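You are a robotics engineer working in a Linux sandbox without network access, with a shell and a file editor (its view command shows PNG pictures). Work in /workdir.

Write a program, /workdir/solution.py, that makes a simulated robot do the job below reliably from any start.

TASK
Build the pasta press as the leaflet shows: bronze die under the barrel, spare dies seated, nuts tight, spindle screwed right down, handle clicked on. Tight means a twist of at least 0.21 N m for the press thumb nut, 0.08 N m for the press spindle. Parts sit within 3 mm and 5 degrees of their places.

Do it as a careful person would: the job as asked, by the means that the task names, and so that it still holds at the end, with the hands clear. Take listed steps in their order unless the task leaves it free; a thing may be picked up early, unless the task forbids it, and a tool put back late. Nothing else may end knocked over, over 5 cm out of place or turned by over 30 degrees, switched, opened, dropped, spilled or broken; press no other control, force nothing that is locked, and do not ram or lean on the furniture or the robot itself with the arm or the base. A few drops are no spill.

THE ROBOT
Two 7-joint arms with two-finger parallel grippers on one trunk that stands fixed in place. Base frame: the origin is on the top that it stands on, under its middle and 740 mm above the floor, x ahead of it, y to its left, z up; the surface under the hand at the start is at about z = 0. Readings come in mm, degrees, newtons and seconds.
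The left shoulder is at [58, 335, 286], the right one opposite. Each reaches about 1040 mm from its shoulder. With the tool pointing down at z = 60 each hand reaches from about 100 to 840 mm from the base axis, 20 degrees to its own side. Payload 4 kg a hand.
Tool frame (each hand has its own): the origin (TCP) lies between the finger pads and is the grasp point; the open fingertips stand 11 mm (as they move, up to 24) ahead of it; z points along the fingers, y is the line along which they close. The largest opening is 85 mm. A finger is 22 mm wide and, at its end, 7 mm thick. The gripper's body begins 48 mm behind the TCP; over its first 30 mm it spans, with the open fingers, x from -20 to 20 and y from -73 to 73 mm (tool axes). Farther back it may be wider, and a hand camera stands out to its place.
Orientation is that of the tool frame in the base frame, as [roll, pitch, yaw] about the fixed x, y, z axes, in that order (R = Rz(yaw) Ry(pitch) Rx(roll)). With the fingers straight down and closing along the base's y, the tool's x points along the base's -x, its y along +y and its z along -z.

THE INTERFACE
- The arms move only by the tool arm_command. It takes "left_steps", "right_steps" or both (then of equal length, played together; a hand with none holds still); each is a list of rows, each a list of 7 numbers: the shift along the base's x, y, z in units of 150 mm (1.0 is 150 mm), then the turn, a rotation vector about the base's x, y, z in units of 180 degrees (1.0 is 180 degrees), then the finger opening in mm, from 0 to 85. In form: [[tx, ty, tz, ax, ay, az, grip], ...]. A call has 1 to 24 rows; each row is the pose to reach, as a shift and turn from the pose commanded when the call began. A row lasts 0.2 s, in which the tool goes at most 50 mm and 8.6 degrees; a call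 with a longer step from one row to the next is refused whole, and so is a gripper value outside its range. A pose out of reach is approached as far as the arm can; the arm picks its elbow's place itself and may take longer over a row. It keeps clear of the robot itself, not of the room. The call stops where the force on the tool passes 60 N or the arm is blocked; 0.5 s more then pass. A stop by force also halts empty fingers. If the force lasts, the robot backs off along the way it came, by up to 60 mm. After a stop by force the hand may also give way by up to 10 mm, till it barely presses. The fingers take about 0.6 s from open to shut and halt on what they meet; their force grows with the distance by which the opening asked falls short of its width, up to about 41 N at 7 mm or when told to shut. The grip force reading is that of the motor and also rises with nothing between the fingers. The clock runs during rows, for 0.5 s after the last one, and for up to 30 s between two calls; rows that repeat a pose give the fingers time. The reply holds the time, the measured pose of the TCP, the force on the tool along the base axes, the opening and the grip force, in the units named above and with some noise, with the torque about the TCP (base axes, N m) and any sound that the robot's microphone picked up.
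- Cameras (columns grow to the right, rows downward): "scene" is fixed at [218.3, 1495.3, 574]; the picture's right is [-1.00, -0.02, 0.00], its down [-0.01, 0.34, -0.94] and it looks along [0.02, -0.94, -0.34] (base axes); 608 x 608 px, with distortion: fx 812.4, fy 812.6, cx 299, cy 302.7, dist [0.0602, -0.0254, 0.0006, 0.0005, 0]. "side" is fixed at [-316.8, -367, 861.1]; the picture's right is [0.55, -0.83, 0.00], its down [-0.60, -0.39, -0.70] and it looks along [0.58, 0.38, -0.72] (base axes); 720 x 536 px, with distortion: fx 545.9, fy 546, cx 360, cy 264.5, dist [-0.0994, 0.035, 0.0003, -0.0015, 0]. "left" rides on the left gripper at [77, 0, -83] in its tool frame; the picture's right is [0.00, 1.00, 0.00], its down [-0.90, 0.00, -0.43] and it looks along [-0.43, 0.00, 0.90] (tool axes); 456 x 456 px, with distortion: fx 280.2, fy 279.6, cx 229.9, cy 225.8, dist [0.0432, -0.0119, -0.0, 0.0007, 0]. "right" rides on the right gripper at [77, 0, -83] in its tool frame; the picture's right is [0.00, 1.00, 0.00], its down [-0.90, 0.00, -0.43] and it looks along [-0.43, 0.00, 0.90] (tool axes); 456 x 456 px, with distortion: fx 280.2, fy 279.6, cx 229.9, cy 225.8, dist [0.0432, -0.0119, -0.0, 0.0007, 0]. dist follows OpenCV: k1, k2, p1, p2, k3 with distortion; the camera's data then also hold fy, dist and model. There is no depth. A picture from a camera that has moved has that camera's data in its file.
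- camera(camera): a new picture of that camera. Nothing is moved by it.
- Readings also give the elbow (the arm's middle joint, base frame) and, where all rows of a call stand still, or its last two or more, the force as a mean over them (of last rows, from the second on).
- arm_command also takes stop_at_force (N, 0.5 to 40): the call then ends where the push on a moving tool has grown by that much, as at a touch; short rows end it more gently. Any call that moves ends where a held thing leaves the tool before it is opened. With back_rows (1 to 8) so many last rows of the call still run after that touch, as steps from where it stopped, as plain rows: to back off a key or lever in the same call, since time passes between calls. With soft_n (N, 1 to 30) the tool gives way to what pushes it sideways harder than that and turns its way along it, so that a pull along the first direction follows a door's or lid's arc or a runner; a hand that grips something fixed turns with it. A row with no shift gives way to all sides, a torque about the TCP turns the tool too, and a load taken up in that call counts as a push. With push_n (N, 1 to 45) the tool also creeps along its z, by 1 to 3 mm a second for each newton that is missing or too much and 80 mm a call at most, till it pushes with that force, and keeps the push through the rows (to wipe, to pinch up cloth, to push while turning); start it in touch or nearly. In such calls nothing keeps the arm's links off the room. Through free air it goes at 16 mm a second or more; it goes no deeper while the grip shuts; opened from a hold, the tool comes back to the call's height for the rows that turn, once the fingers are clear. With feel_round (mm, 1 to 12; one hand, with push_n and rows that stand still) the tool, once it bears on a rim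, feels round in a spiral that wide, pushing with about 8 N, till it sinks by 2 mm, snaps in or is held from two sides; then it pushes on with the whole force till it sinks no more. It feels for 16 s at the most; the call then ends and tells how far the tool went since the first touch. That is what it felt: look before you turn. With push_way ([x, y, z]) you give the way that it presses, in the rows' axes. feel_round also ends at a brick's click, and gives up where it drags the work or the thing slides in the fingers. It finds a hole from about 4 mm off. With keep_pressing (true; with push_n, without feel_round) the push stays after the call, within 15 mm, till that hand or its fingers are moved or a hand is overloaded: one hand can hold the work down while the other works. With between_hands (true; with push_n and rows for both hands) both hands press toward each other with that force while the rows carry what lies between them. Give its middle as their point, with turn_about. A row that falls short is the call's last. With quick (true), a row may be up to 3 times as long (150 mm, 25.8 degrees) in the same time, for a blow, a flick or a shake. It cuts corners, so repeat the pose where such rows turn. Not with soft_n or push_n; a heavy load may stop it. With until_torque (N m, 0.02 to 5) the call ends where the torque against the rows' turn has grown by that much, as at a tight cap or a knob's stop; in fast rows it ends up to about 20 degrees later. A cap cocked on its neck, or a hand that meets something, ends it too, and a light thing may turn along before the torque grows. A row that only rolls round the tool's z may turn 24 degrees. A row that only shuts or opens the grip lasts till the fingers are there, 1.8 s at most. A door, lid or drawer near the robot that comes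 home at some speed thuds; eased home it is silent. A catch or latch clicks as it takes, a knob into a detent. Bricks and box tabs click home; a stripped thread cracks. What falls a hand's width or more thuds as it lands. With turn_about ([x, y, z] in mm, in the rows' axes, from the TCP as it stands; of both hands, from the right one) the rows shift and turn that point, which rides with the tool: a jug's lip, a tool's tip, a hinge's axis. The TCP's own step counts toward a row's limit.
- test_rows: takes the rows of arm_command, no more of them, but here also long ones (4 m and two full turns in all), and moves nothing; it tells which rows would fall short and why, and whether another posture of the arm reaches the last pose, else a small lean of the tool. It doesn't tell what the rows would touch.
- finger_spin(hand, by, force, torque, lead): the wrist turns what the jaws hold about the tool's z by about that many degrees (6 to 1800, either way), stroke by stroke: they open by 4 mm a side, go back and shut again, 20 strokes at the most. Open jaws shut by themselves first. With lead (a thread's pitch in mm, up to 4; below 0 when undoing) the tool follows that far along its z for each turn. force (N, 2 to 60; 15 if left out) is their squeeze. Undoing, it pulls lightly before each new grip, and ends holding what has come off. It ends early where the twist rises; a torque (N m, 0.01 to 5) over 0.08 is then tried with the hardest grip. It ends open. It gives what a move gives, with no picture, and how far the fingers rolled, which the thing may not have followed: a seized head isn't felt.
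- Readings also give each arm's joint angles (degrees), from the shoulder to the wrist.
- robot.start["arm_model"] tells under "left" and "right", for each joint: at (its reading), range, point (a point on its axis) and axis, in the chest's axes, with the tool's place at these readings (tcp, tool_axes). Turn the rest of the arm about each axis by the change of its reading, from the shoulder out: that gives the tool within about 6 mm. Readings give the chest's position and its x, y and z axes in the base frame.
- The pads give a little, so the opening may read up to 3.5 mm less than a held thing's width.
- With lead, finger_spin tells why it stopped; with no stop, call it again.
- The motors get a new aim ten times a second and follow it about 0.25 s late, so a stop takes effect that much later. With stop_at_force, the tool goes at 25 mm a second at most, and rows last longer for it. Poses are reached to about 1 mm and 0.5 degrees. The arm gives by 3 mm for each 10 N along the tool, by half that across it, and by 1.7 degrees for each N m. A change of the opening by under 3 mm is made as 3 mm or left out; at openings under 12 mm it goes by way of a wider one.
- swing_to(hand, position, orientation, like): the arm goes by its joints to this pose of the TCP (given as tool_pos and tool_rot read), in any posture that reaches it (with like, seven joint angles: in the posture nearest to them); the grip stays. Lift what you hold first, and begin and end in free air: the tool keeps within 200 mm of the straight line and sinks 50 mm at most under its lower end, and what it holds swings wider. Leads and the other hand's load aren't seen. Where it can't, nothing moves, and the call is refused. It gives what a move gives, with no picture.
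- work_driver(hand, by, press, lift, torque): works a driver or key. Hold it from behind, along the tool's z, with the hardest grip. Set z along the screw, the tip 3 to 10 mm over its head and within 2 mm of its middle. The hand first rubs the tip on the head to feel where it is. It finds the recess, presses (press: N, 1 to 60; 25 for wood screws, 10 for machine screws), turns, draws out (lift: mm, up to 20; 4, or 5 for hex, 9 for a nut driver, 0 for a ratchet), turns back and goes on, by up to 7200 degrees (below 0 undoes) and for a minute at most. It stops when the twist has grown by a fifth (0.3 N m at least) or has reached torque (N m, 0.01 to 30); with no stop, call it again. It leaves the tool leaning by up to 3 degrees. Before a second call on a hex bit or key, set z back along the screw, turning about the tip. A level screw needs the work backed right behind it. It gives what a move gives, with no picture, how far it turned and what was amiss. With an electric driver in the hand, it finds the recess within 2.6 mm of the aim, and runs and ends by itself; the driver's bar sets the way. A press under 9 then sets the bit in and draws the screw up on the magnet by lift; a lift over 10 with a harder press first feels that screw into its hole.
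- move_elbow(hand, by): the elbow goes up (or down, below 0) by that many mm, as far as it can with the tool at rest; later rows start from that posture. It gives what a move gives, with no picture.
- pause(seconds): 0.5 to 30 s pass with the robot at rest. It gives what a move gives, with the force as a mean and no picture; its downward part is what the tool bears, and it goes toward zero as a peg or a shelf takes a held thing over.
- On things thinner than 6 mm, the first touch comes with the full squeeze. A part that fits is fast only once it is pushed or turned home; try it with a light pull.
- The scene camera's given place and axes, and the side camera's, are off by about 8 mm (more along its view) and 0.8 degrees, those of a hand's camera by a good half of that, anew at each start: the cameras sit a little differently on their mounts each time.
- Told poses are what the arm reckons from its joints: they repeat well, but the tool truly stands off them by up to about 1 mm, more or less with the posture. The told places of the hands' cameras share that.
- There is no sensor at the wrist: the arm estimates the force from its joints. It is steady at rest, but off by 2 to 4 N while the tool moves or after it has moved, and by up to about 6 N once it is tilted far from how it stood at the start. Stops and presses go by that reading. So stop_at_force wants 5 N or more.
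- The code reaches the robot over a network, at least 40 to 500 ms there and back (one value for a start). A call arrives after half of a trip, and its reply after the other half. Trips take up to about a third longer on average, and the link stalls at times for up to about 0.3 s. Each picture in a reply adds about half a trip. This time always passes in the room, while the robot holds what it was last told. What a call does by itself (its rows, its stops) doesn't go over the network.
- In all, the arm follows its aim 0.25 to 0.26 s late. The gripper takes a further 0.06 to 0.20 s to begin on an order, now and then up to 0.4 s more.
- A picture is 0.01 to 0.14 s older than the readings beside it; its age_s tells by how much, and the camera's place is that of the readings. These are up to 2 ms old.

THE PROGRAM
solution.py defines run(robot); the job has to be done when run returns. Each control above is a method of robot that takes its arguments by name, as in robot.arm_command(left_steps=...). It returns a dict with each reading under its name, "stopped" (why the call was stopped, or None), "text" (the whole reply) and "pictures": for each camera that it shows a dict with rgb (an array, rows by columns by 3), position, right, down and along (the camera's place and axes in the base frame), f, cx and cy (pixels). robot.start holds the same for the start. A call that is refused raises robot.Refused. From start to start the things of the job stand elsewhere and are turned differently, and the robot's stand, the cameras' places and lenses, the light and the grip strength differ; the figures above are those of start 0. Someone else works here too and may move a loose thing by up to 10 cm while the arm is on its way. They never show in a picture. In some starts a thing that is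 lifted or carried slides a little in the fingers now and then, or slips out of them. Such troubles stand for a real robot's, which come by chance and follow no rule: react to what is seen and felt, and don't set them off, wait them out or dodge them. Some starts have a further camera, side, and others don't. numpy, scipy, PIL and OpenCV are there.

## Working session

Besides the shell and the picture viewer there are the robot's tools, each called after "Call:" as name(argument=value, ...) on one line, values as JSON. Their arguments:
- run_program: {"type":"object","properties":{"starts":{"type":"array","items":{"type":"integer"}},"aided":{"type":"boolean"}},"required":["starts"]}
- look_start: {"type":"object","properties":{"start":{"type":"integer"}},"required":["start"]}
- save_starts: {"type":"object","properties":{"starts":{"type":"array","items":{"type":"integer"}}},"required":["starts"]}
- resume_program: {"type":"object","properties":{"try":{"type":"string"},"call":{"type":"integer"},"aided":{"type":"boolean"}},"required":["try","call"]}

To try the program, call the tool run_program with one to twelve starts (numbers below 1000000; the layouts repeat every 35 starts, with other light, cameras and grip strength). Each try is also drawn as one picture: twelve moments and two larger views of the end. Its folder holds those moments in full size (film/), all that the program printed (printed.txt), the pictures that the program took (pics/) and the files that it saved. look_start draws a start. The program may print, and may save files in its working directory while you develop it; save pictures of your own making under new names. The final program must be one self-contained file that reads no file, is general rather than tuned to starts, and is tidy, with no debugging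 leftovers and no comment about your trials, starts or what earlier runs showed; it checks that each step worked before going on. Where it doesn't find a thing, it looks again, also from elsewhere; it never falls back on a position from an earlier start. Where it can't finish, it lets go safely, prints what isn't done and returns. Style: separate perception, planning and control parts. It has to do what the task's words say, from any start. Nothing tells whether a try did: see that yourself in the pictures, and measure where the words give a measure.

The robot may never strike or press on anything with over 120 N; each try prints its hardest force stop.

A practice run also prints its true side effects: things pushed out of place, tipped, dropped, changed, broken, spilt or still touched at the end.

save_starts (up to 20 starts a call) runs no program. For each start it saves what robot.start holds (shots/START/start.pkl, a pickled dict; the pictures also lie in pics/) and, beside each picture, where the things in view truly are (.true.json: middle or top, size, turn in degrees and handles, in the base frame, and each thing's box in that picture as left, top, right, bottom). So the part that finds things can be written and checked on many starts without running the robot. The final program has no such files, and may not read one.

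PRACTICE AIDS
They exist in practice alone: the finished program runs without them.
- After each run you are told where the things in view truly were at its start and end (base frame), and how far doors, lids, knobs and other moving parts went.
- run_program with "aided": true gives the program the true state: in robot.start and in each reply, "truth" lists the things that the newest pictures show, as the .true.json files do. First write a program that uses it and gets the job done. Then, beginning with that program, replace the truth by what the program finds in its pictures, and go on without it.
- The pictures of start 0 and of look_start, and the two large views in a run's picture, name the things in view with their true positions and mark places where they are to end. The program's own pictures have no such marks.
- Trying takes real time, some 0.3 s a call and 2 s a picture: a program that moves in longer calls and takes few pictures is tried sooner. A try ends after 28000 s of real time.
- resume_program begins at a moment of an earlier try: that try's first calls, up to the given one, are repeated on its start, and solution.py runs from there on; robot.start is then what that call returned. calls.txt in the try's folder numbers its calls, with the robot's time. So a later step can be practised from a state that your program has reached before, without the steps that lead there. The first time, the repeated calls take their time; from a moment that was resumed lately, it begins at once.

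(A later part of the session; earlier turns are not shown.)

```bash
cd /workdir; cat src/10_geometry.py src/20_models.py
```

```text
import copy
import functools
import itertools
import warnings

import cv2
import numpy as np
from scipy import ndimage, spatial
from scipy.spatial.transform import Rotation


# ======================================================================================
# Geometry.  Lengths are in mm, angles in degrees, poses are 4 x 4 matrices.
# ======================================================================================

X, Y, Z = np.eye(3)


def shift(x=0.0, y=0.0, z=0.0):
    pose = np.eye(4)
    pose[:3, 3] = x, y, z
    return pose


def turn(vector):
    """The pose that turns about the origin by a rotation vector."""
    pose = np.eye(4)
    pose[:3, :3] = cv2.Rodrigues(np.radians(np.asarray(vector, float)))[0]
    return pose


def turn_of(pose):
    return Rotation.from_matrix(pose[:3, :3]).as_rotvec(degrees=True)


def planar(x, y, z=0.0, yaw=0.0):
    return shift(x, y, z) @ turn(Z * yaw)


def inverse(pose):
    return np.linalg.inv(pose)


def carry(pose, points):
    return np.asarray(points, float) @ pose[:3, :3].T + pose[:3, 3]


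def moved(pose, offset):
    return shift(*offset) @ pose


def raised(pose, height):
    return shift(z=height) @ pose


def turned_about(pose, vector, point):
    return shift(*point) @ turn(vector) @ shift(*-np.asarray(point)) @ pose


def unit(vector):
    return vector / np.maximum(np.linalg.norm(vector, axis=-1, keepdims=True), 1e-9)


def wrap(angle):
    return (angle + 180.0) % 360.0 - 180.0


def heading(vector):
    return float(np.degrees(np.arctan2(vector[1], vector[0])))


def yaw_of(pose):
    return heading(pose[:3, 0])


def swing_between(start, end):
    """The shortest rotation vector that takes one direction into another."""
    axis = np.cross(start, end)
    return unit(axis) * np.degrees(np.arctan2(np.linalg.norm(axis), start @ end))


def distance(a, b):
    return float(np.linalg.norm(a[:3, 3] - b[:3, 3]))


def angle_between(a, b):
    cosine = (np.sum(a[:3, :3] * b[:3, :3]) - 1) / 2
    return float(np.degrees(np.arccos(np.clip(cosine, -1, 1))))


def alike(a, b, length, angle):
    return distance(a, b) < length and angle_between(a, b) < angle


POINTING_DOWN = np.diag([1.0, -1.0, -1.0, 1.0])


def tool_pose(position, yaw, lean=0.0):
    """The tool pointing down with its camera toward `yaw`, leaning toward the camera's side."""
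    return planar(*position, yaw) @ turn(Y * lean) @ POINTING_DOWN


def yaw_and_swing(pose):
    """A tool's orientation as a yaw that follows a swing away from pointing down."""
    swing = swing_between(-Z, pose[:3, 2])
    yaw = yaw_of(turn(-swing) @ pose)
    return yaw, turn(-Z * yaw)[:3, :3] @ swing


class Solid:
    """A box, or a round solid whose radius grows along its z by `flare`, by half sizes and pose."""

    def __init__(self, round_, half, pose, flare=0.0):
        self.round = round_
        self.half = np.array(half, float)
        self.pose = pose
        self.flare = flare
        self.from_body = inverse(pose)

    def radius(self, z):
        return self.half[0] + self.flare * z

    def distance(self, points):
        """Signed distance of points, given in the body's frame."""
        local = carry(self.from_body, points)
        if self.round:
            over = np.stack([np.hypot(local[..., 0], local[..., 1]) - self.radius(local[..., 2]),
                             np.abs(local[..., 2]) - self.half[2]], axis=-1)
        else:
            over = np.abs(local) - self.half
        return np.linalg.norm(np.maximum(over, 0), axis=-1) + np.minimum(over.max(axis=-1), 0)

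    def hides(self, eye, points, grow):
        """Which points lie behind the solid, grown by so much, as seen from the eye."""
        eye = carry(self.from_body, eye)
        ray = carry(self.from_body, points) - eye
        ray[np.abs(ray) < 1e-9] = 1e-9
        half = self.half + grow
        one, other = (-half - eye) / ray, (half - eye) / ray
        enter, leave = np.minimum(one, other), np.maximum(one, other)
        if self.round:
            radius, widening = self.radius(eye[2]) + grow, self.flare * ray[:, 2]
            a = ray[:, 0] ** 2 + ray[:, 1] ** 2 - widening ** 2
            b = ray[:, :2] @ eye[:2] - widening * radius
            root = np.sqrt(np.maximum(b * b - a * (eye[:2] @ eye[:2] - radius ** 2), 0))
            enter[:, 0] = enter[:, 1] = np.where((a < 0) & (widening < 0), 0, (-b - root) / a)
            leave[:, 0] = leave[:, 1] = np.where((a < 0) & (widening > 0), 1, (-b + root) / a)
        return np.maximum(enter.max(axis=1), 0) < np.minimum(leave.min(axis=1), 1)

    def surface(self, spacing):
        """Points spread over the surface, in the body's frame."""
        x, y, z = (np.linspace(-h, h, int(np.ceil(2 * h / spacing)) + 1) for h in self.half)
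        grid = np.stack(np.meshgrid(x, y, z), axis=-1).reshape(-1, 3)
        grid = grid[(np.abs(grid) > self.half - 1e-6).any(axis=1)]
        if self.round:
            square = np.abs(grid[:, :2]).max(axis=1, keepdims=True)
            grid[:, :2] = unit(grid[:, :2]) * square * self.radius(grid[:, 2:]) / self.half[0]
        return carry(self.pose, grid)


def box(xs, ys, zs):
    low, high = np.array([xs, ys, zs], float).T
    return Solid(False, np.abs(high - low) / 2, shift(*(low + high) / 2))


def cone(radii, low, high, frame=np.eye(4)):
    radius, flare = sum(radii) / 2, (radii[1] - radii[0]) / (high - low)
    return Solid(True, (radius, radius, (high - low) / 2), frame @ shift(z=(low + high) / 2), flare)


def cylinder(radius, low, high, frame=np.eye(4)):
    return cone((radius, radius), low, high, frame)


def frame_along(start, end):
    """A pose at one point whose z runs toward another."""
    return shift(*start) @ turn(swing_between(Z, unit(end - start)))


def ring(radius, z, frame=np.eye(4)):
    """A circular edge as points and tangents."""
    angle = np.linspace(0, 2 * np.pi, int(np.clip(3 * radius, 20, 56)), endpoint=False)
    radial = np.stack([np.cos(angle), np.sin(angle), 0 * angle], axis=1)
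    return carry(frame, radius * radial + z * Z), np.cross(Z, radial) @ frame[:3, :3].T


def line(start, end, spacing=4.0):
    """A straight edge as points and tangents."""
    start, end = np.array(start, float), np.array(end, float)
    count = max(2, int(np.linalg.norm(end - start) / spacing))
    along = (np.arange(count)[:, None] + 0.5) / count
    return start + along * (end - start), np.tile(unit(end - start), (count, 1))


def joined(edges):
    return tuple(np.concatenate(parts) for parts in zip(*edges))


def rectangle(half_x, half_y, z, corner=1.5):
    """The straight stretches of a level rectangle's sides."""
    x, y = half_x - corner, half_y - corner
    return joined([line((-x, s * half_y, z), (x, s * half_y, z)) for s in (-1, 1)]
                  + [line((s * half_x, -y, z), (s * half_x, y, z)) for s in (-1, 1)])


class Shape:
    """Solids that fill a thing and the edges by which it shows in a picture."""

    def __init__(self, solids, edges=None, spacing=7.0):
        self.solids = solids
        self.edges = joined(edges) if edges else (np.zeros((0, 3)), np.zeros((0, 3)))
        self.skins = [solid.surface(spacing) for solid in solids]
        self.points = np.concatenate(self.skins)
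        self.hull = self.points[spatial.ConvexHull(self.points).vertices]
        self.low, self.high = self.points.min(axis=0), self.points.max(axis=0)
        self.middle = (self.low + self.high) / 2
        self.radius = float(np.linalg.norm(self.points - self.middle, axis=1).max())

    def distance(self, points):
        return np.min([solid.distance(points) for solid in self.solids], axis=0)

    def hides(self, eye, points, grow=0.0):
        return np.any([solid.hides(eye, points, grow) for solid in self.solids], axis=0)

    def contour(self, eye):
        """The fixed edges and the flanks of the round solids, as seen from the eye."""
        edges = [self.edges]
        for solid in self.solids:
            x, y, z = carry(solid.from_body, eye)
            half, cosine = solid.half[2] - 1, solid.radius(z) / max(np.hypot(x, y), 1e-9)
            if solid.round and half > 1.4 and abs(cosine) < 0.67:
                for side in (-1, 1):
                    angle = np.arctan2(y, x) + side * np.arccos(cosine)
                    radial = np.array([np.cos(angle), np.sin(angle), 0])
                    ends = [solid.radius(level) * radial + level * Z for level in (-half, half)]
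                    edges.append(line(*carry(solid.pose, ends), spacing=2.5))
        return joined(edges)


class Body:
    """A shape at a pose."""

    def __init__(self, shape, pose):
        self.shape = shape
        self.pose = pose

    @property
    def middle(self):
        return carry(self.pose, self.shape.middle)

    @property
    def points(self):
        return carry(self.pose, self.shape.points)

    def distance(self, points):
        return self.shape.distance(carry(inverse(self.pose), points))

    def hides(self, eye, points, grow=0.0):
        rays, offset = unit(points - eye), self.middle - eye
        near = offset @ offset - (rays @ offset) ** 2 < (self.shape.radius + abs(grow)) ** 2
        hidden = np.zeros(len(points), bool)
        if near.any():
            back = inverse(self.pose)
            hidden[near] = self.shape.hides(carry(back, eye), carry(back, points[near]), grow)
        return hidden


# ======================================================================================
# What the kit, its surroundings and the hand look like
# ======================================================================================

SLAB = 16.0                     # top of the base's slab
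ROD_TOP = 220.0
ROD_X, ROD_Y = 72.0, 25.0       # the rods in the base's frame; the press's axis lies between
SEAT_X, SEAT_Y = 49.0, -42.0    # the seats of the spare dies
ALONG_X = turn(Y * 90)


def turned_part(steps, bores=()):
    """A round part of (radius, low, high) steps; bores are (radius, z) mouths in its faces."""
    edges = [ring(radius, z) for radius, low, high in steps for z in (low, high)]
    return Shape([cylinder(*step) for step in steps], edges + [ring(*bore) for bore in bores])


def cross_piece(half_width, solids, edges):
    holes = [ring(4.7, z, shift(side * ROD_X)) for side in (-1, 1) for z in (0, 12)]
    return Shape([box((-88, 88), (-half_width, half_width), (0, 12))] + solids,
                 [rectangle(88, half_width, z) for z in (0, 12)] + holes + edges)


def base_shape():
    rods = [cylinder(4, SLAB, ROD_TOP, shift(side * ROD_X, ROD_Y)) for side in (-1, 1)]
    slab = [box((-102, 102), (-69, 69), (0, SLAB - 2)), box((-100, 100), (-67, 67), (0, SLAB))]
    return Shape(slab + rods, [rectangle(102, 69, z, corner=5) for z in (0, SLAB - 2)])


def dish_shape():
    corners = [cylinder(8, 0, 24, shift(45 * a, 20 * b)) for a in (-1, 1) for b in (-1, 1)]
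    return Shape([box((-45, 45), (-28, 28), (0, 24)), box((-53, 53), (-20, 20), (0, 24))] + corners,
                 [rectangle(53, 28, 24, corner=8), rectangle(50, 25, 24, corner=6), rectangle(53, 28, 0, corner=8)])


def handle_shape():
    solids = [cylinder(14, 0, 27), cone((14, 12), 27, 30)]
    edges = [ring(6.5, 0), ring(14, 0), ring(14, 27), ring(12, 30)]
    for axis in (planar(0, 0, 21.5, yaw) @ ALONG_X for yaw in (0, 180)):
        solids += [cone((6.9, 9), 10, 72, axis), cone((9, 6), 72, 76, axis)]
        edges += [ring(9, 72, axis), ring(6, 76, axis)]
    return Shape(solids, edges)


def rack_shape():
    """The wooden rack, from the middle between its two outer pegs toward the spindle's cup."""
    pegs = [cylinder(4, 10, 36, shift(x)) for x in (-137.5, -82.5, -27.5, 27.5)]
    return Shape([box((-165, 112), (-27, 27), (0, 10)), cylinder(15, 10, 40, shift(84.5))] + pegs,
                 [line((-160, y, 10), (107, y, 10)) for y in (-27, 27)])


def leaflet_shape():
    """The tent card, from the middle of its front edge; x points away from the robot."""
    slope = shift(z=4) @ turn(Y * -53.3)
    corners = carry(slope, [(0, -210, 0), (0, 210, 0), (305, 210, 0), (305, -210, 0)])
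    face = Solid(False, (152.5, 210, 2), slope @ shift(152.5, 0, -2))
    under = [box((0.75 * z + 3, 240 - 0.2 * z), (-209, 209), (0, z)) for z in (20, 80, 150, 230)]
    return Shape([face] + under,
                 [line(corners[i - 1], corners[i], 10) for i in range(3)], spacing=10)


DIE = turned_part([(20, 0, 15)])
SHAPES = {
    "base": base_shape(),
    "white die": DIE,
    "red die": DIE,
    "bronze die": DIE,
    "dish": dish_shape(),
    "short column": turned_part([(10, 0, 62)], [(5.2, 0), (5.2, 62)]),
    "long column": turned_part([(8, 0, 100)], [(5.2, 0), (5.2, 100)]),
    "die plate": cross_piece(28, [], [ring(20.6, 12), ring(15.5, 0)]),
    "barrel": turned_part([(27, 0, 10), (23, 10, 64)], [(19, 64), (20.6, 0)]),
    "piston": turned_part([(18, 0, 15), (9, 15, 75)]),
    "bridge": cross_piece(18, [cylinder(15, 12, 22)], [ring(15, 22), ring(15, 12)]),
    "nut": turned_part([(8, 0, 5), (14, 5, 15)], [(4, 15), (4, 0)]),
    "spindle": turned_part([(7, 0, 66), (14, 66, 82), (5.5, 82, 96)]),
    "handle": handle_shape(),
    "rack": rack_shape(),
    "leaflet": leaflet_shape(),
}


class Part(Body):
    def __init__(self, kind, pose):
        super().__init__(SHAPES[kind], pose)
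        self.kind = kind
        self.rest = None        # the way in which it rests while it is loose
        self.score = 0.0        # how well it matched when it was sought on the table
        self.step = None        # the step by which it was put on the press

    @property
    def fitted(self):
        return self.step is not None


def merged(parts):
    """Parts as one body, in the frame of the first."""
    solids, edges = [], []
    for part in parts:
        offset = inverse(parts[0].pose) @ part.pose
        points, tangents = part.shape.edges
        solids += [Solid(solid.round, solid.half, offset @ solid.pose, solid.flare)
                   for solid in part.shape.solids]
        edges.append((carry(offset, points), tangents @ offset[:3, :3].T))
    return Body(Shape(solids, edges, spacing=15), parts[0].pose)


def fingertip(opening):
    """How far the fingertips stand ahead of the TCP; they swing on 57 mm links."""
    return 24.2 - 57.15 + np.sqrt(57.15 ** 2 - (opening / 2 - 6) ** 2)


def strut(start, end, half_across, half_thick):
    """A bar between two points that lie in the tool's x-z or y-z plane."""
    start, end = np.array(start, float), np.array(end, float)
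    pose = shift(*(start + end) / 2) @ turn(swing_between(Z, unit(end - start)))
    half = (half_across, half_thick) if start[0] == end[0] else (half_thick, half_across)
    return Solid(False, (*half, np.linalg.norm(end - start) / 2), pose)


def both_fingers(opening, half_width, across, behind):
    """A box on each finger: from its pad outward, and from its tip backward."""
    return [box((-half_width, half_width), side * (opening / 2 + np.array(across)),
                fingertip(opening) - np.array(behind)) for side in (-1, 1)]


def tip_solids(opening):
    return both_fingers(opening, 11, (0, 7), (0, 38)) + both_fingers(opening, 8, (7, 14), (6, 44))


def linkage_solids(opening):
    half, tip = opening / 2, fingertip(opening)
    solids = both_fingers(opening, 14, (2, 33), (41, 56))
    for side in (-1, 1):
        solids += [strut((0, side * (half + 7), tip - 40), (0, side * 12.7, -82), 19.5, 7),
                   strut((0, side * (half + 26), tip - 48),
                         (0, side * (58 + 0.1 * opening), -64 - 0.33 * opening), 9, 8)]
    return solids + [box((-16, 16), (-28, 28), (-62, -48)), box((-16, 16), (-44, 44), (-100, -62))]


WRIST_AND_CAMERA = [cylinder(39, -150, -100), cylinder(42, -260, -150),
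                    box((-58, -31), (-17, 17), (-123, -82)),
                    Solid(False, (14, 14, 14), shift(82, 0, -99.5) @ turn(Y * -25.4)),
                    strut((36, 0, -123), (72, 0, -106), 6, 5),
                    box((30, 87), (-34, 34), (-172, -140)), box((30, 76), (-47, 47), (-172, -140))]


class Hand:
    """The hand's shapes in the tool's frame, at one opening."""

    def __init__(self, opening):
        tips, linkage = tip_solids(opening), linkage_solids(opening)
        self.tips = Shape(tips)
        self.fingers = Shape(tips + linkage)
        self.upper = Shape(linkage + WRIST_AND_CAMERA)
        self.whole = Shape(tips + linkage + WRIST_AND_CAMERA)


_hands = functools.cache(Hand)


def hand(opening):
    return _hands(round(opening))


FOOT = Shape([cylinder(48, 0, 220), cylinder(74, 220, 340)], spacing=12)
UPPER_ARM = Shape([cylinder(52, 0, 421), cylinder(70, 370, 470)], spacing=20)
FOREARM = Shape([cylinder(52, 0, 365)], spacing=20)
WRIST = Shape([cylinder(50, -355, -260)], spacing=20)
TRUNK = Body(Shape([cylinder(44, 0, 70), box((-110, 55), (-30, 30), (70, 110)),
                    cylinder(26, 0, 800, shift(z=90) @ turn(Y * -20))], spacing=12), np.eye(4))
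```

```bash
cd /workdir; cat src/30_camera.py
```

```text
# ======================================================================================
# Perception: pictures, and fitting shapes to their edges
# ======================================================================================

def tints(colours):
    """How warm, how green and how bright colours are, on a log scale."""
    red, green, blue = np.moveaxis(np.log(colours + np.float32(4)), -1, 0)
    return red - blue, green - (red + blue) / 2, (red + green + blue) / 3


def ramp(values, zero, one):
    return np.clip((values - zero) / (one - zero), 0, 1)


def looks_of(image, wood):
    """How much each pixel looks like each of the kit's materials, judged against the wood."""
    warm, green, bright = (a - b for a, b in zip(tints(image), tints(wood)))
    wooden = ((np.abs(warm) < 0.2) & (np.abs(green) < 0.05)).astype(np.float32)
    around = [cv2.blur(layer, (61, 61)) for layer in (wooden * bright, wooden)]
    bright = bright - around[0] / (around[1] + 0.01)
    red = ramp(green, -0.15, -0.25)
    grey = ramp(warm, -0.22, -0.42) * ramp(green, 0.06, 0.02) * (1 - red)
    return {"green": ramp(green, 0.0, 0.07) * ramp(warm, -0.45, -0.65),
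            "brass": ramp(green, 0.05, 0.12) * ramp(warm, -0.62, -0.42),
            "red": red,
            "brown": ramp(green - 0.09 * warm, -0.025, -0.06) * ramp(bright, 0.3, 0.1) * (1 - red),
            "grey": grey,
            "steel": grey * ramp(bright, -0.25, 0.0),
            "white": grey * ramp(bright, 0.1, 0.35),
            "black": grey * ramp(bright, -0.05, -0.25),
            "dark": ramp(bright, -0.1, -0.6),
            "pale": ramp(warm, -0.22, -0.42)}


class Mount:
    """How a hand's camera truly sits, as a correction of its told pose, and how it shows wood."""

    def __init__(self, picture):
        self.correction = np.eye(4)
        upper = picture["rgb"][:260].reshape(-1, 3).astype(np.float32)
        warm = tints(upper)[0]
        self.wood = np.median(upper[np.abs(warm - np.percentile(warm, 80)) < 0.15], axis=0)


class View:
    """One picture of a hand camera, with the bodies of the robot that may stand in its way."""

    def __init__(self, picture, mount, robot):
        axes = np.array([picture["right"], picture["down"], picture["along"]], float).T
        self.told = shift(*picture["position"])
        self.told[:3, :3] = Rotation.from_matrix(axes).as_matrix()
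        self.mount = mount
        self.robot = robot
        self.image = cv2.GaussianBlur(picture["rgb"].astype(np.float32), (0, 0), 0.7)
        self.size = np.array(self.image.shape[1::-1])
        self.lens = np.array([[picture["f"], 0, picture["cx"]],
                              [0, picture.get("fy", picture["f"]), picture["cy"]], [0, 0, 1]])
        self.distortion = np.array(picture.get("dist", np.zeros(5)), float)

    @property
    def pose(self):
        return self.told @ self.mount.correction

    @property
    def eye(self):
        return self.pose[:3, 3]

    def looks(self):
        return {look: (250 * layer).astype(np.uint8)
                for look, layer in looks_of(self.image, self.mount.wood).items()}

    def project(self, points):
        local = carry(inverse(self.pose), points)
        depth = np.maximum(local[..., 2], 1e-3)
        x, y = (np.clip(local[..., i] / depth, -1.5, 1.5) for i in (0, 1))
        k1, k2, p1, p2, k3 = self.distortion
        r2 = x * x + y * y
        gain = 1 + r2 * (k1 + r2 * (k2 + r2 * k3))
        bent = np.stack([x * gain + 2 * p1 * x * y + p2 * (r2 + 2 * x * x),
                         y * gain + 2 * p2 * x * y + p1 * (r2 + 2 * y * y)], axis=-1)
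        return bent * np.diag(self.lens)[:2] + self.lens[:2, 2]

    def rays(self, pixels):
        flat = cv2.undistortPoints(np.asarray(pixels, float).reshape(-1, 1, 2),
                                   self.lens, self.distortion)[:, 0]
        return unit(np.c_[flat, np.ones(len(flat))] @ self.pose[:3, :3].T)

    def on_level(self, pixels, height):
        rays = self.rays(pixels)
        return self.eye + rays * (height - self.eye[2]) / np.minimum(rays[:, 2:], -1e-3)

    def inside(self, pixels, margin=2.0):
        return ((pixels > margin) & (pixels < self.size - 1 - margin)).all(axis=-1)

    def colours(self, pixels, image=None):
        pixels = np.asarray(pixels, np.float32)
        grid = pixels.reshape(len(pixels), -1, 2)
        found = cv2.remap(self.image if image is None else image, grid, None,
                          cv2.INTER_LINEAR, borderMode=cv2.BORDER_REPLICATE)
        return found.reshape(pixels.shape[:-1] + found.shape[2:])

    def share(self, look, pixels):
        """How much pixels have a look, from 0 to 1."""
        return self.colours(pixels, self.looks[look]) / np.float32(250)

    def shows(self, points, others=()):
        """Which points are in the picture, hidden neither by the robot nor by other bodies."""
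        shown = self.inside(self.project(points), 5.0)
        for other in (*self.robot, *others):
            if shown.any():
                shown[shown] = ~other.hides(self.eye, points[shown], 0.7)
        return shown

    def open_at(self, level, others=()):
        """A mask of the pixels that see down to a level, past the robot and other bodies."""
        mask = np.zeros(self.image.shape[:2], np.uint8)
        mask[3:-3, 3:-3] = 1
        for body in (*self.robot, *others):
            for skin in body.shape.skins:
                points = carry(body.pose, skin)
                points = points[(points[:, 2] > level - 3) & ((points - self.eye) @ self.pose[:3, 2] > 20)]
                if len(points) > 2:
                    outline = cv2.convexHull(self.project(points).round().astype(np.int32))
                    cv2.fillConvexPoly(mask, outline, 0)
                    cv2.polylines(mask, [outline], True, 0, 2 if body.shape.radius < 150 else 6)
        return mask.astype(np.float32)


class Contour:
    """The edge points of a body that a view should show, with their normals in the picture."""

    def __init__(self, body, view, others=()):
        eye = view.eye
        local, tangents = body.shape.contour(carry(inverse(body.pose), eye))
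        points = carry(body.pose, local)
        rays = unit(points - eye)
        across = np.cross(rays, tangents @ body.pose[:3, :3].T)
        keep = (np.linalg.norm(across, axis=1) > 0.2) & ~body.hides(eye, points - 0.3 * rays, -0.1)
        across = unit(across) * np.linalg.norm(points - eye, axis=1)[:, None] / view.lens[0, 0]

        def covered(pixels):
            return body.hides(eye, points + pixels * across + 300 * rays)

        one, other = covered(0.5), covered(-0.5)
        outer = one != other
        keep &= outer | (covered(2.5) & covered(-2.5))
        self.unhidden = int(keep.sum())
        keep &= view.shows(points, others)
        across[one] *= -1
        self.body, self.view = body, view
        self.local, self.outer = local[keep], outer[keep]
        points, across = points[keep], across[keep]
        along = view.project(points + 0.2 * tangents[keep] @ body.pose[:3, :3].T) - view.project(points)
        normals = unit(along[:, ::-1] * [1, -1])
        outward = np.sum(normals * (view.project(points + across) - view.project(points)), axis=1)
        self.normals = normals * np.where(outward < 0, -1, 1)[:, None]

    def __len__(self):
        return len(self.local)

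    @property
    def pixels(self):
        return self.view.project(carry(self.body.pose, self.local))

    def match(self, reach, look=None):
        """Find the edge within so many pixels of each point: any, or the outline of a look."""
        steps = np.arange(-reach - 1.5, reach + 1.51, 0.5)
        pixels = self.pixels
        samples = pixels[:, None] + steps[:, None] * self.normals[:, None]
        along = self.normals[:, None, ::-1] * [1, -1]
        beside = [samples + side * along for side in (-1, 0, 1)]
        if look:
            profile = 100 * np.mean([self.view.share(look, row) for row in beside], axis=0)
            slope = np.maximum(profile[:, :-2] - profile[:, 2:], 0) * self.outer[:, None]
            profile = profile[..., None]
        else:
            profile = np.mean([self.view.colours(row) for row in beside], axis=0)
            slope = np.linalg.norm(profile[:, 2:] - profile[:, :-2], axis=-1)
        steps = steps[2:-2]
        before, here, after = slope[:, :-2], slope[:, 1:-1], slope[:, 2:]
        merit = here * (here >= before) * (here > after) * np.exp(-0.5 * (steps / reach) ** 2)
        rows, best = np.arange(len(pixels)), merit.argmax(axis=1)
        before, here, after = before[rows, best], here[rows, best], after[rows, best]
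        bend = np.maximum(2 * here - before - after, 1e-6)
        offsets = steps[best] + 0.25 * np.clip((after - before) / bend, -1, 1)
        self.targets = pixels + offsets[:, None] * self.normals
        contrast = here / (profile[rows, best + 2].mean(axis=-1) + 25)
        self.weights = np.clip((contrast - 0.04) / 0.12, 0, 1) * (merit[rows, best] > 0)

    def misses(self):
        """How far each point lies from the edge that was found for it, in pixels."""
        return np.sum((self.targets - self.pixels) * self.normals, axis=1)

    def slopes(self):
        """The points, and how a shift of each moves it along its normal."""
        points = carry(self.body.pose, self.local)
        pixels = self.view.project(points)
        moves = [self.view.project(points + 0.1 * axis) - pixels for axis in np.eye(3)]
        return points, np.stack([np.sum(m * self.normals, axis=1) for m in moves], axis=1) * 10


def twist_pose(twist):
    return shift(*twist[:3]) @ turn(twist[3:])


def fit(freedoms, views, others=(), reaches=(4, 3, 2, 1.5), mounts=(), look=None):
    """Move bodies, and camera mounts if given, till their contours lie on the pictures' edges.

    `freedoms` maps each body to the rows (shift, turn about its middle) along which it may
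    move; a row's length is how far it may be expected to.  Returns the last contours.
    """
    starts = dict(zip(freedoms, np.cumsum([0] + [len(rows) for rows in freedoms.values()])))
    count = sum(len(rows) for rows in freedoms.values())
    starts.update({mount: count + 6 * i for i, mount in enumerate(mounts)})
    count += 6 * len(mounts)
    mount_rows = np.diag([4.0, 4.0, 4.0, 0.5, 0.5, 0.5])
    total, contours = np.zeros(count), []
    for reach in reaches:
        contours = [Contour(body, view, [o for o in others if o is not body])
                    for body in freedoms for view in views]
        contours = [contour for contour in contours if len(contour)]
        for contour in contours:
            contour.match(reach, look)
        for _ in range(3):
            normal, right = np.eye(count), -total
            for contour in contours:
                body, view, misses = contour.body, contour.view, contour.misses()
                points, slopes = contour.slopes()
                rows = np.zeros((len(points), count))
                turning = np.radians(np.cross(points - body.middle, slopes))
                rows[:, starts[body]:starts[body] + len(freedoms[body])] = \
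                    np.c_[slopes, turning] @ freedoms[body].T
                if view.mount in starts:
                    axes = view.pose[:3, :3]
                    turning = np.radians(np.cross(points - view.eye, slopes))
                    rows[:, starts[view.mount]:starts[view.mount] + 6] = \
                        -np.c_[slopes @ axes, turning @ axes] @ mount_rows
                weights = contour.weights / (1 + (misses / (0.4 * reach)) ** 2) ** 2
                normal += (rows.T * weights) @ rows
                right = right + (rows.T * weights) @ misses
            step = np.linalg.solve(normal, right)
            total = total + step
            for body, rows in freedoms.items():
                twist = step[starts[body]:starts[body] + len(rows)] @ rows
                body.pose = moved(turned_about(body.pose, twist[3:], body.middle), twist[:3])
            for mount in mounts:
                twist = step[starts[mount]:starts[mount] + 6] @ mount_rows
                mount.correction = mount.correction @ twist_pose(twist)
    return contours


def agreement(contours):
    """The share of contour points that lie on a clear edge."""
    count = sum(len(contour) for contour in contours)
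    hits = sum(np.sum(contour.weights * np.exp(-0.5 * (contour.misses() / 0.8) ** 2))
               for contour in contours)
    return float(hits / max(count, 20))


EVERY_WAY = np.diag([3.0, 3.0, 3.0, 4.0, 4.0, 4.0])
ON_LEVEL = np.diag([5.0, 5.0, 0, 0, 0, 0])[:2]
ON_LEVEL_TURNING = np.diag([5.0, 5.0, 0, 0, 0, 5.0])[[0, 1, 5]]
```

```bash
cd /workdir; cat src/40_scene.py
```

```text
# ======================================================================================
# Perception: the table and what stands on it
# ======================================================================================

CELL = 2.0      # of the plans that are drawn from the pictures


def level_grid(xs, ys, z):
    return np.stack(np.meshgrid(xs, ys, [float(z)], indexing="ij"), axis=-1)[:, :, 0]


def table_edges(views):
    """Where the wooden top ends on the right and on the far side."""
    xs, ys = np.arange(150.0, 950.0, 5.0), np.arange(-1100.0, 400.0, 5.0)
    grid = level_grid(xs, ys, 0)
    seen, wood = np.zeros((2,) + grid.shape[:2])
    for view in views:
        pixels = view.project(grid)
        shown = view.colours(pixels, view.open_at(0)) > 0.9
        seen += shown
        wood += shown & (view.share("pale", pixels) < 0.5)
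    near = xs < 700
    right = ys[wood[near].sum(axis=0) > np.maximum(0.5 * seen[near].sum(axis=0), 3)].min()
    inside = ys > right
    far = xs[wood[:, inside].sum(axis=1) > np.maximum(0.2 * seen[:, inside].sum(axis=1), 3)].max()
    return right, far


class Face:
    """A level patch of one look that a part turns upward: a ring, or a bar along x."""

    def __init__(self, look, level, ring_=None, bar=None, backed=False):
        self.look, self.level, self.ring, self.bar, self.backed = look, level, ring_, bar, backed

    def kernel(self, yaw):
        """Weights that compare the patch with its surroundings in a plan."""
        size = int((max(self.ring or self.bar) * 1.3 + 12) / CELL)
        steps = np.arange(-size, size + 1) * CELL
        x, y, _ = np.moveaxis(carry(turn(-Z * yaw), level_grid(steps, steps, 0)), -1, 0)
        if self.ring:
            out = np.maximum(np.hypot(x, y) - self.ring[1],
                             self.ring[0] - np.hypot(x, y) if self.ring[0] else -99)
        else:
            out = np.maximum(np.abs(x) - self.bar[0], np.abs(y) - self.bar[1])
        inside = ramp(out, 0.5, -1.5) * (out > -14)
        around = ramp(out, 0.5, 2.5) * (out < 7) * (x < self.bar[0] if self.backed else 1)
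        return (inside / inside.sum() - around / around.sum()).astype(np.float32)


class Rest:
    """One way in which a part can rest: its pose at the origin and the faces that it shows."""

    def __init__(self, pose, *faces, turns=None, outline=None):
        self.pose, self.faces, self.outline = pose, faces, outline
        self.turns = turns or (180 if faces[0].bar else 1)

    def settle(self, part, views, known, reach=3):
        """Fit a part that rests in this way; returns how well its edges agree."""
        freedom = ON_LEVEL_TURNING if self.faces[0].bar else ON_LEVEL
        if self.outline:
            fit({part: freedom}, views, known, (2 * reach, reach), look=self.outline)
        if abs(self.pose[2, 2]) < 0.5:
            fit({part: freedom}, views, known, (1.5 * reach, reach))
        return agreement(fit({part: freedom}, views, known, (reach, 2, 1.5)))


def prop_up(part, views, known, quality):
    """Fit a part in every way, as it may lie on another; that is kept if it agrees much better."""
    level = part.pose
    fit({part: EVERY_WAY}, views, known, (6, 4, 3))
    propped = agreement(fit({part: EVERY_WAY}, views, known, (3, 2, 1.5)))
    if propped > quality + 0.08 and part.points[:, 2].min() > -1.5 and \
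            min(other.distance(part.points).min() for other in known) < 4:
        return propped
    part.pose = level
    return quality


def lying(kind, low_end, high_end):
    """The pose of a round part on its side, its ends' middles at these heights."""
    length = SHAPES[kind].high[2]
    rise = np.degrees(np.arcsin((high_end - low_end) / length))
    return shift(z=(low_end + high_end) / 2) @ turn(Y * (90 - rise)) @ shift(z=-length / 2)


def upended(kind):
    return shift(z=SHAPES[kind].high[2]) @ turn(X * 180)


def on_edge(kind, level, tilt=0.0):
    """The pose of a long part that is tipped on its side, with its z = `level` over the origin."""
    pose = turn(Y * tilt) @ turn(X * 90) @ shift(z=-level)
    return raised(pose, -carry(pose, SHAPES[kind].points)[:, 2].min())


STANDING = np.eye(4)
DIES = ("white die", "red die", "bronze die")
RESTS = {
    "leaflet": [Rest(shift(-5), Face("pale", 4, bar=(5, 210), backed=True))],
    "base": [Rest(STANDING, Face("green", SLAB - 2, bar=(102, 69)), turns=360)],
    "die plate": [Rest(STANDING, Face("green", 12, bar=(88, 28)))],
    "bridge": [Rest(STANDING, Face("green", 12, bar=(88, 18)), Face("brass", 22, (8, 15)))],
    "dish": [Rest(STANDING, Face("pale", 16, bar=(53, 28)), outline="pale")],
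    "handle": [Rest(STANDING, Face("brown", 25, bar=(76, 8)))],
    "red die": [Rest(STANDING, Face("red", 15, (0, 20)))],
    "long column": [Rest(pose, Face("brass", pose[2, 3] + 100, (4, 8.5))) for pose in (STANDING, shift(z=10))]
    + [Rest(lying("long column", 8, 8), Face("brass", 11, bar=(50, 7)))],
    "bronze die": [Rest(STANDING, Face("brass", 15, (0, 20)))],
    "piston": [Rest(STANDING, Face("white", 75, (0, 9)), Face("white", 15, (0, 18))),
               Rest(lying("piston", 19.9, 8.9), Face("white", 20, bar=(37, 9)), turns=360)],
    "barrel": [Rest(STANDING, Face("steel", 64, (18.5, 23.5))),
               Rest(lying("barrel", 27.5, 23), Face("steel", 42, bar=(32, 15)), turns=360)],
    "white die": [Rest(STANDING, Face("white", 15, (0, 20)))],
    "spindle": [Rest(lying("spindle", *ends), Face("steel", 18, bar=(48, 6.5)), turns=360)
                for ends in ((7, 17), (18, 13.5))]
    + [Rest(shift(z=4), Face("steel", 88, (0, 14)), Face("steel", 100, (0, 6)))],
    "short column": [Rest(pose, Face("steel", pose[2, 3] + 62, (4.5, 10))) for pose in (STANDING, shift(z=10))]
    + [Rest(lying("short column", 10, 10), Face("steel", 16, bar=(31, 7)))],
    "nut": [Rest(STANDING, Face("black", 15, (0, 14)))],
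}
# Further ways in which a part may rest after a fall.
OVERTURNED = {
    **{kind: [Rest(lying(kind, 20, 20), Face(RESTS[kind][0].faces[0].look, 33, bar=(9, 17)))] for kind in DIES},
    "die plate": [Rest(upended("die plate"), Face("green", 12, bar=(88, 28))),
                  Rest(on_edge("die plate", 6), Face("green", 50, bar=(88, 7)), turns=360)],
    "bridge": [Rest(upended("bridge"), Face("green", 22, bar=(88, 18))),
               Rest(on_edge("bridge", 6), Face("green", 32, bar=(88, 7)), turns=360)],
    "dish": [Rest(upended("dish"), Face("pale", 16, bar=(53, 28)), outline="pale"),
             Rest(on_edge("dish", 12), Face("pale", 48, bar=(53, 13)), turns=360, outline="pale")],
    "handle": [Rest(shift(z=0.5) @ upended("handle"), Face("brown", 14, bar=(76, 8)))]
    + [Rest(on_edge("handle", 21.5, tilt), Face("brown", 18, bar=(76, 8)), turns=360) for tilt in (-4, 4)],
    "barrel": [Rest(upended("barrel"), Face("steel", 64, (20, 27)))],
    "nut": [Rest(upended("nut"), Face("black", 10, (0, 14))),
            Rest(lying("nut", 14, 14), Face("black", 22, bar=(8, 12)), turns=360)],
}
COUNTS = {"long column": 2, "short column": 2, "nut": 2}


def rests(kind):
    return RESTS[kind] + OVERTURNED.get(kind, [])


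class Plan:
    """A stretch of the table seen from above, drawn from several views.

    Parts are sought that rest at the height of its `floor`, also overturned if they have `fallen`.
    """

    def __init__(self, views, xs, ys, floor=0.0, fallen=False):
        self.views, self.xs, self.ys = views, np.arange(*xs, CELL), np.arange(*ys, CELL)
        self.floor, self.fallen = floor, fallen

    def layer(self, look, level, known):
        """How much each cell has a look at that level, by the views that show it."""
        grid, total, count = level_grid(self.xs, self.ys, level), 0.0, 0.5
        for view in self.views:
            pixels = view.project(grid)
            shown = view.colours(pixels, view.open_at(level, known))
            total, count = total + shown * view.share(look, pixels), count + shown
        return total / count

    def places(self, kind, rest, known):
        """Parts that may rest in this way beside the known ones, the likeliest places first."""
        layers = [self.layer(face.look, self.floor + face.level, known) for face in rest.faces]
        best, yaws = np.zeros((2,) + layers[0].shape)
        length = max(rest.faces[0].bar or (100,))
        for yaw in np.arange(0, min(rest.turns, 180), max(2.0, 360 / length)) - 90:
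            score = np.mean([cv2.filter2D(layer, -1, face.kernel(yaw), borderType=cv2.BORDER_CONSTANT)
                             for layer, face in zip(layers, rest.faces)], axis=0)
            yaws[score > best] = yaw
            best = np.maximum(best, score)
        peaks = np.argwhere((best == ndimage.maximum_filter(best, 11)) & (best > 0.12))
        for i, j in sorted(peaks, key=lambda peak: -best[tuple(peak)]):
            for flip in range(0, rest.turns, 180):
                part = Part(kind, planar(self.xs[i], self.ys[j], self.floor, yaws[i, j] + flip) @ rest.pose)
                part.rest, part.score = rest, best[i, j]
                if not any(overlap(part, other, 3.5 + 5 * self.fallen) for other in known):
                    yield part

    def candidates(self, kind, known, count=3):
        """Parts of a kind, fitted to the views, the likeliest first."""
        found = []
        for rest in rests(kind) if self.fallen else RESTS[kind]:
            for part in itertools.islice(self.places(kind, rest, known), count * max(1, rest.turns // 180)):
                views = [view for view in self.views if view.inside(view.project(part.middle), -20)]
                quality = rest.settle(part, views, known)
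                if len(views) > 2 and (self.fallen or abs(rest.pose[2, 2]) < 0.5):
                    quality = prop_up(part, views, known, quality)
                part.score *= quality
                part.quality = quality  # dev
                found.append(part)
        return sorted(found, key=lambda part: -part.score)


def presence(part, views, others):
    """How much of a part's surface has its colour in the views; None if little of it is in view."""
    look = RESTS[part.kind][0].faces[0].look
    look = "grey" if look in ("white", "steel", "black", "pale") else look
    points, others = part.points, [other for other in others if other is not part]
    points = points + 1.5 * unit(part.middle - points)
    shares = [view.share(look, view.project(shown)) for view in views
              for shown in [points[view.shows(points, others)]] if len(shown) > 0.4 * len(points)]
    return float(np.concatenate(shares).mean()) if shares else None


def polish(part, views, others):
    """Fit a loose part from several poses round its own, and keep the best."""
    start, middle, poses = part.pose, part.middle, {}
    for yaw, offset in itertools.product((0, -10, 10) if part.rest.turns > 1 else (0,), (0 * X, X, -X, Y, -Y)):
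        part.pose = moved(turned_about(start, Z * yaw, middle), 4 * offset)
        quality = part.rest.settle(part, views, others)
        poses[quality] = part.pose
    part.pose = poses[max(poses)]


def evidence(part, views, others):
    """How many more of a part's contour points lie on clear edges than would by chance."""
    contours = fit({part: 0 * ON_LEVEL}, views, others, (1.5,))
    return sum(map(len, contours)) * (agreement(contours) - 0.2)


def overlap(one, other, depth=3.5):
    if np.linalg.norm(one.middle - other.middle) > one.shape.radius + other.shape.radius or \
            "rack" in (one.kind, other.kind):
        return False
    return min(one.distance(other.points).min(), other.distance(one.points).min()) < -depth


def rack_under(columns, views, known):
    """The rack, if two long columns stand on its pegs."""
    near, far = sorted((column.pose[:3, 3] for column in columns), key=lambda foot: -foot[1])
    if min(near[2], far[2]) < 5 or abs(np.linalg.norm(far - near) - 55) > 8:
        return None
    rack = Part("rack", planar(*(near + far)[:2] / 2, 0, heading(far - near)))
    fit({rack: ON_LEVEL_TURNING * [0.1, 0.1, 0, 0, 0, 0.3]}, views, known, (4, 3, 2))
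    return rack


def fit_press(press, views, others):
    """Fit the press from a rough pose; returns how well its edges agree."""
    fit({press: ON_LEVEL_TURNING}, views, others, (14, 8), look="green")
    return agreement(fit({press: ON_LEVEL_TURNING}, views, others, (5, 3, 2, 1.5)))


NUDGE = np.array([0.1, 0.1, 0, 0, 0, 0.04])     # tempers a fit where little change is likely
GREEN_KINDS = ("base", "die plate", "bridge")
OTHER_KINDS = ("dish", "handle", "red die", "long column", "bronze die", "piston", "barrel",
               "white die", "spindle", "short column", "nut")
LOOSE_KINDS = GREEN_KINDS[1:] + OTHER_KINDS
FLOORS = (0.0, 14.0)    # the table, and the tops of the flat things on it
LIKELY = 0.07       # the least score of a part that is believed


class Scene:
    """What is known of the room."""

    def __init__(self):
        self.right_wall = self.far_wall = None
        self.parts = []
        self.mistaken = []      # parts that a closer look did not bear out
        self.unknown = []       # bodies that stand for what has not been seen yet

    @property
    def bodies(self):
        return self.parts + self.unknown

    def all(self, kind):
        return [part for part in self.parts if part.kind == kind]

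    def one(self, kind):
        return next(iter(self.all(kind)), None)

    def loose(self, kind):
        return [part for part in self.all(kind) if not part.fitted]

    def fitted(self, step):
        return next((part for part in self.parts if part.step is step), None)

    def lacks(self, kinds):
        return [kind for kind in kinds if len(self.all(kind)) < COUNTS.get(kind, 1)]

    def find_walls(self, views):
        right, self.far_wall = table_edges(views)
        self.right_wall = right - WINDOW_FRAME

    def table(self, views, **more):
        return Plan(views, (-60, self.far_wall - 15), (self.right_wall + 35, self.right_wall + 1215), **more)

    def find_large(self, views):
        """The leaflet and the green parts, which show even to cameras that are not calibrated."""
        plan = self.table(views)
        for kind in self.lacks(("leaflet",) + GREEN_KINDS):
            part = next(plan.places(kind, RESTS[kind][0], self.parts), None)
            if part and part.score > 0.25:
                self.parts.append(part)

    def calibrate(self, views):
        """Correct the cameras' mounts by the green parts, which they saw from several sides."""
        mounts = list({view.mount: None for view in views})
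        green = {part: ON_LEVEL_TURNING for part in self.parts if part.kind in GREEN_KINDS}
        fit(green, views, self.parts, (16, 12, 8, 5), mounts, "green")
        fit(green, views, self.parts, (5, 4, 3), mounts)
        base, poses = self.one("base"), {}
        for flip in (0, 180):
            base.pose = base.pose @ turn(Z * flip)
            quality = agreement(fit({base: ON_LEVEL_TURNING}, views, self.parts, (2,)))
            poses[quality] = base.pose
        base.pose = poses[max(poses)]
        quality = agreement(fit(green, views, self.parts, (4, 3, 2, 2, 1.5, 1.5), mounts))
        fit({part: ON_LEVEL_TURNING for part in self.all("leaflet")}, views, self.parts, (8, 5, 3))
        return quality

    def adopt(self, candidates, least):
        """Believe in the first of the candidates that are lacking, score enough and have room."""
        for part in candidates:
            if part.score > least and self.lacks([part.kind]) and \
                    not any(overlap(part, other) for other in self.parts) and \
                    not any(other.kind == part.kind and overlap(part, other) for other in self.mistaken):
                self.parts.append(part)

    def find_small(self, plan, least=LIKELY):
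        for kind in self.lacks(LOOSE_KINDS):
            self.adopt(plan.candidates(kind, self.parts, 2 + COUNTS.get(kind, 1)), least)
            if kind == "long column" and len(self.all(kind)) == 2 and not self.one("rack"):
                self.parts += filter(None, [rack_under(self.all(kind), plan.views, self.parts)])

    def find_anew(self, part, views):
        """Decide by close views whether a part is there, and how it rests."""
        self.parts.remove(part)
        xs, ys = part.middle[:2, None] + [-150, 150]
        candidates = [candidate for floor in FLOORS
                      for candidate in Plan(views, xs, ys, floor, True).candidates(part.kind, self.parts, 1)]
        for candidate in sorted(candidates, key=lambda candidate: -candidate.score)[:4]:
            polish(candidate, views, self.parts)
        candidates.sort(key=lambda candidate: -evidence(candidate, views, self.parts))
        print("    anew", [(rests(p.kind).index(p.rest), round(float(p.points[:, 2].min())), round(float(p.score), 2), round(p.quality, 2), round(evidence(p, views, self.parts))) for p in candidates[:4]], end=" ")  # dev
        count = len(self.parts)
        self.adopt(candidates, LIKELY)
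        print([DEV.error(p) for p in self.parts[count:]])  # dev
        if len(self.parts) == count:
            self.mistaken.append(part)

    def confirm(self, part, views):
        """Follow a loose part; whether it is still there, or None if the views don't show it."""
        if presence(part, views, self.parts) is None:
            return None
        before = part.pose
        quality = part.rest.settle(part, views, self.parts, 5)
        share = presence(part, views, self.parts) or 0.0
        if len(views) == 1 or quality < 0.35: print("    confirm", part.kind, round(quality, 2), round(share, 2), np.round(part.pose[:3, 3] - before[:3, 3], 1), DEV.error(part))  # dev
        return quality > 0.25 and share > 0.08

    def find_in_place(self, step, views):
        """Look for a part that was lost on its way to its place: it may have dropped there."""
        part = Part(step.kind, raised(self.one("base").pose @ step.place, step.proud))
        if self.follow_fitted(part, views) > 0.35 and (presence(part, views, self.parts) or 0) > 0.15:
            part.rest = RESTS[step.kind][0]
            part.step = step if step.entry > 12 else None
            self.parts.append(part)

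    def update(self, views, least, step):
        """Forget the loose parts that are no longer where they were; returns those found instead."""
        if self.follow_press(views) is False:
            self.find_press(views)
        for kind in LOOSE_KINDS:
            for part in self.loose(kind):
                if self.confirm(part, views) is False:
                    self.parts.remove(part)
        before = list(self.parts)
        if self.lacks([step.kind]) and not self.fitted(step):
            self.find_in_place(step, views)
        for floor in FLOORS:
            self.find_small(self.table(views, floor=floor, fallen=True), least)
        print("    found", [(p.kind, p.middle.round(), round(float(p.score), 2), DEV.error(p)) for p in self.parts if p not in before and not p.fitted], "lacks", self.lacks(LOOSE_KINDS))  # dev
        return [part for part in self.parts if part not in before and part.score]

    @property
    def press(self):
        """The base and all that is fitted to it."""
        return self.all("base") + [part for part in self.parts if part.fitted]

    def move_press(self, pose):
        change = pose @ inverse(self.one("base").pose)
        print("    press", np.round(pose[:2, 3] - self.one("base").pose[:2, 3], 1), round(yaw_of(change), 2), end=" ")  # dev
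        for part in self.press:
            part.pose = change @ part.pose
        print(DEV.error(self.one("base")))  # dev

    def follow_press(self, views):
        """Follow the press, which may have slid; whether it is there, or None if it is hidden."""
        press, others = merged(self.press), [part for part in self.parts if part not in self.press]
        known = press.pose
        contours = fit({press: ON_LEVEL_TURNING * NUDGE}, views, others, (5, 3, 2, 1.5))
        quality, pose = agreement(contours), press.pose
        print("    q", round(quality, 2), sum(map(len, contours)), end="")  # dev
        if sum(map(len, contours)) < 40:
            print()  # dev
            return None
        if quality < 0.45:
            press.pose = known
            wider = fit_press(press, views, others)
            print(" wider", round(wider, 2), end="")  # dev
            if wider > quality + 0.1:
                quality, pose = wider, press.pose
        if quality > 0.25:
            self.move_press(pose)
        return quality > 0.25

    def find_press(self, views):
        """Find the press after it has been moved."""
        press, others = merged(self.press), [part for part in self.parts if part not in self.press]
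        fixed = [part for part in others if part.kind not in LOOSE_KINDS]
        poses = {}
        for base in itertools.islice(self.table(views).places("base", RESTS["base"][0], fixed), 6):
            press.pose = base.pose
            quality = fit_press(press, views, others)
            poses[quality] = press.pose
        if poses and max(poses) > 0.4:
            self.move_press(poses[max(poses)])

    def follow_fitted(self, part, views):
        """Follow a part within the play that it has in its place; returns how well its edges agree."""
        before = part.pose  # dev
        freedom = ON_LEVEL_TURNING if part.kind in BARS else ON_LEVEL
        contours = fit({part: freedom * NUDGE * 2}, views, self.parts, (4, 3, 2, 1.5))
        print("    fitted", part.kind, round(agreement(contours), 2), sum(map(len, contours)), np.round(part.pose[:2, 3] - before[:2, 3], 1), round(yaw_of(part.pose @ inverse(before)), 2), DEV.error(part), presence(part, views, self.parts))  # dev
        return agreement(contours)


class Hold:
    """How a part sits between the fingers (`pose`, in the tool's frame), by the hand's camera.

    The first view is taken while the part still rests, so it shows how a free fit errs.
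    """

    def __init__(self, part, tool, view, others):
        self.part = part
        closing = tool[:3, 1]
        level = np.array([[*unit(np.cross(closing, Z)), 0, 0, 0], [*closing / 2, 0, 0, 0], [0, 0, 0, *Z / 2]])
        before = part.pose  # dev
        fit({part: level}, [view], others, (5, 3, 2, 2))
        self.pose = inverse(tool) @ part.pose
        self.quality, seen = self.fit_from(self.pose, tool, view, others)
        self.error = inverse(self.pose) @ seen
        print("    hold", round(self.quality, 2), np.round((part.pose[:3, 3] - before[:3, 3]) @ tool[:3, :3], 1), "bias", np.round(seen[:3, 3] - self.pose[:3, 3], 1), np.round(turn_of(seen @ inverse(self.pose)), 1), DEV.error(part))  # dev

    def fit_from(self, pose, tool, view, others):
        body = Body(self.part.shape, tool @ pose)
        along, closing, ahead = tool[:3, :3].T
        rows = np.array([[*along * 1.5, 0, 0, 0], [*closing / 2, 0, 0, 0], [*ahead * 1.5, 0, 0, 0],
                         [0, 0, 0, *closing * 2], [0, 0, 0, *body.pose[:3, 2] / 2]])
        others = [other for other in others if other is not self.part]
        for reaches in ((8, 5, 3), (3, 2, 2)):
            contours = fit({body: rows}, [view], others, reaches)
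        return agreement(contours), inverse(tool) @ body.pose

    def follow(self, tool, view, others):
        """Follow the part, which may have slid or tipped; whether it can be made out."""
        expected = self.pose @ self.error
        quality, seen = self.fit_from(expected, tool, view, others)
        print("    held", round(quality, 2), end="")  # dev
        if quality < 0.8 * self.quality:
            for down, along, tip in itertools.product(range(-24, 25, 6), (0, -6, 6), (0, -8, 8)):
                start = shift(along) @ turn(Y * tip) @ expected @ shift(z=down)
                other = self.fit_from(start, tool, view, others)
                if other[0] - distance(other[1], expected) / 400 > quality + 0.03:
                    quality, seen = other
            print(" search", round(quality, 2), end="")  # dev
        print(" of", round(self.quality, 2), np.round(seen[:3, 3] - expected[:3, 3], 1), np.round(turn_of(seen @ inverse(expected)), 1), end=" ")  # dev
        if quality < 0.55 * self.quality:
            return False
        if not alike(seen, expected, 1.2, 1.8):
            print("SLID", end=" ")  # dev
            self.pose = seen @ inverse(self.error)
        self.part.pose = tool @ self.pose
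        print(DEV.error(self.part))  # dev
        return True
```

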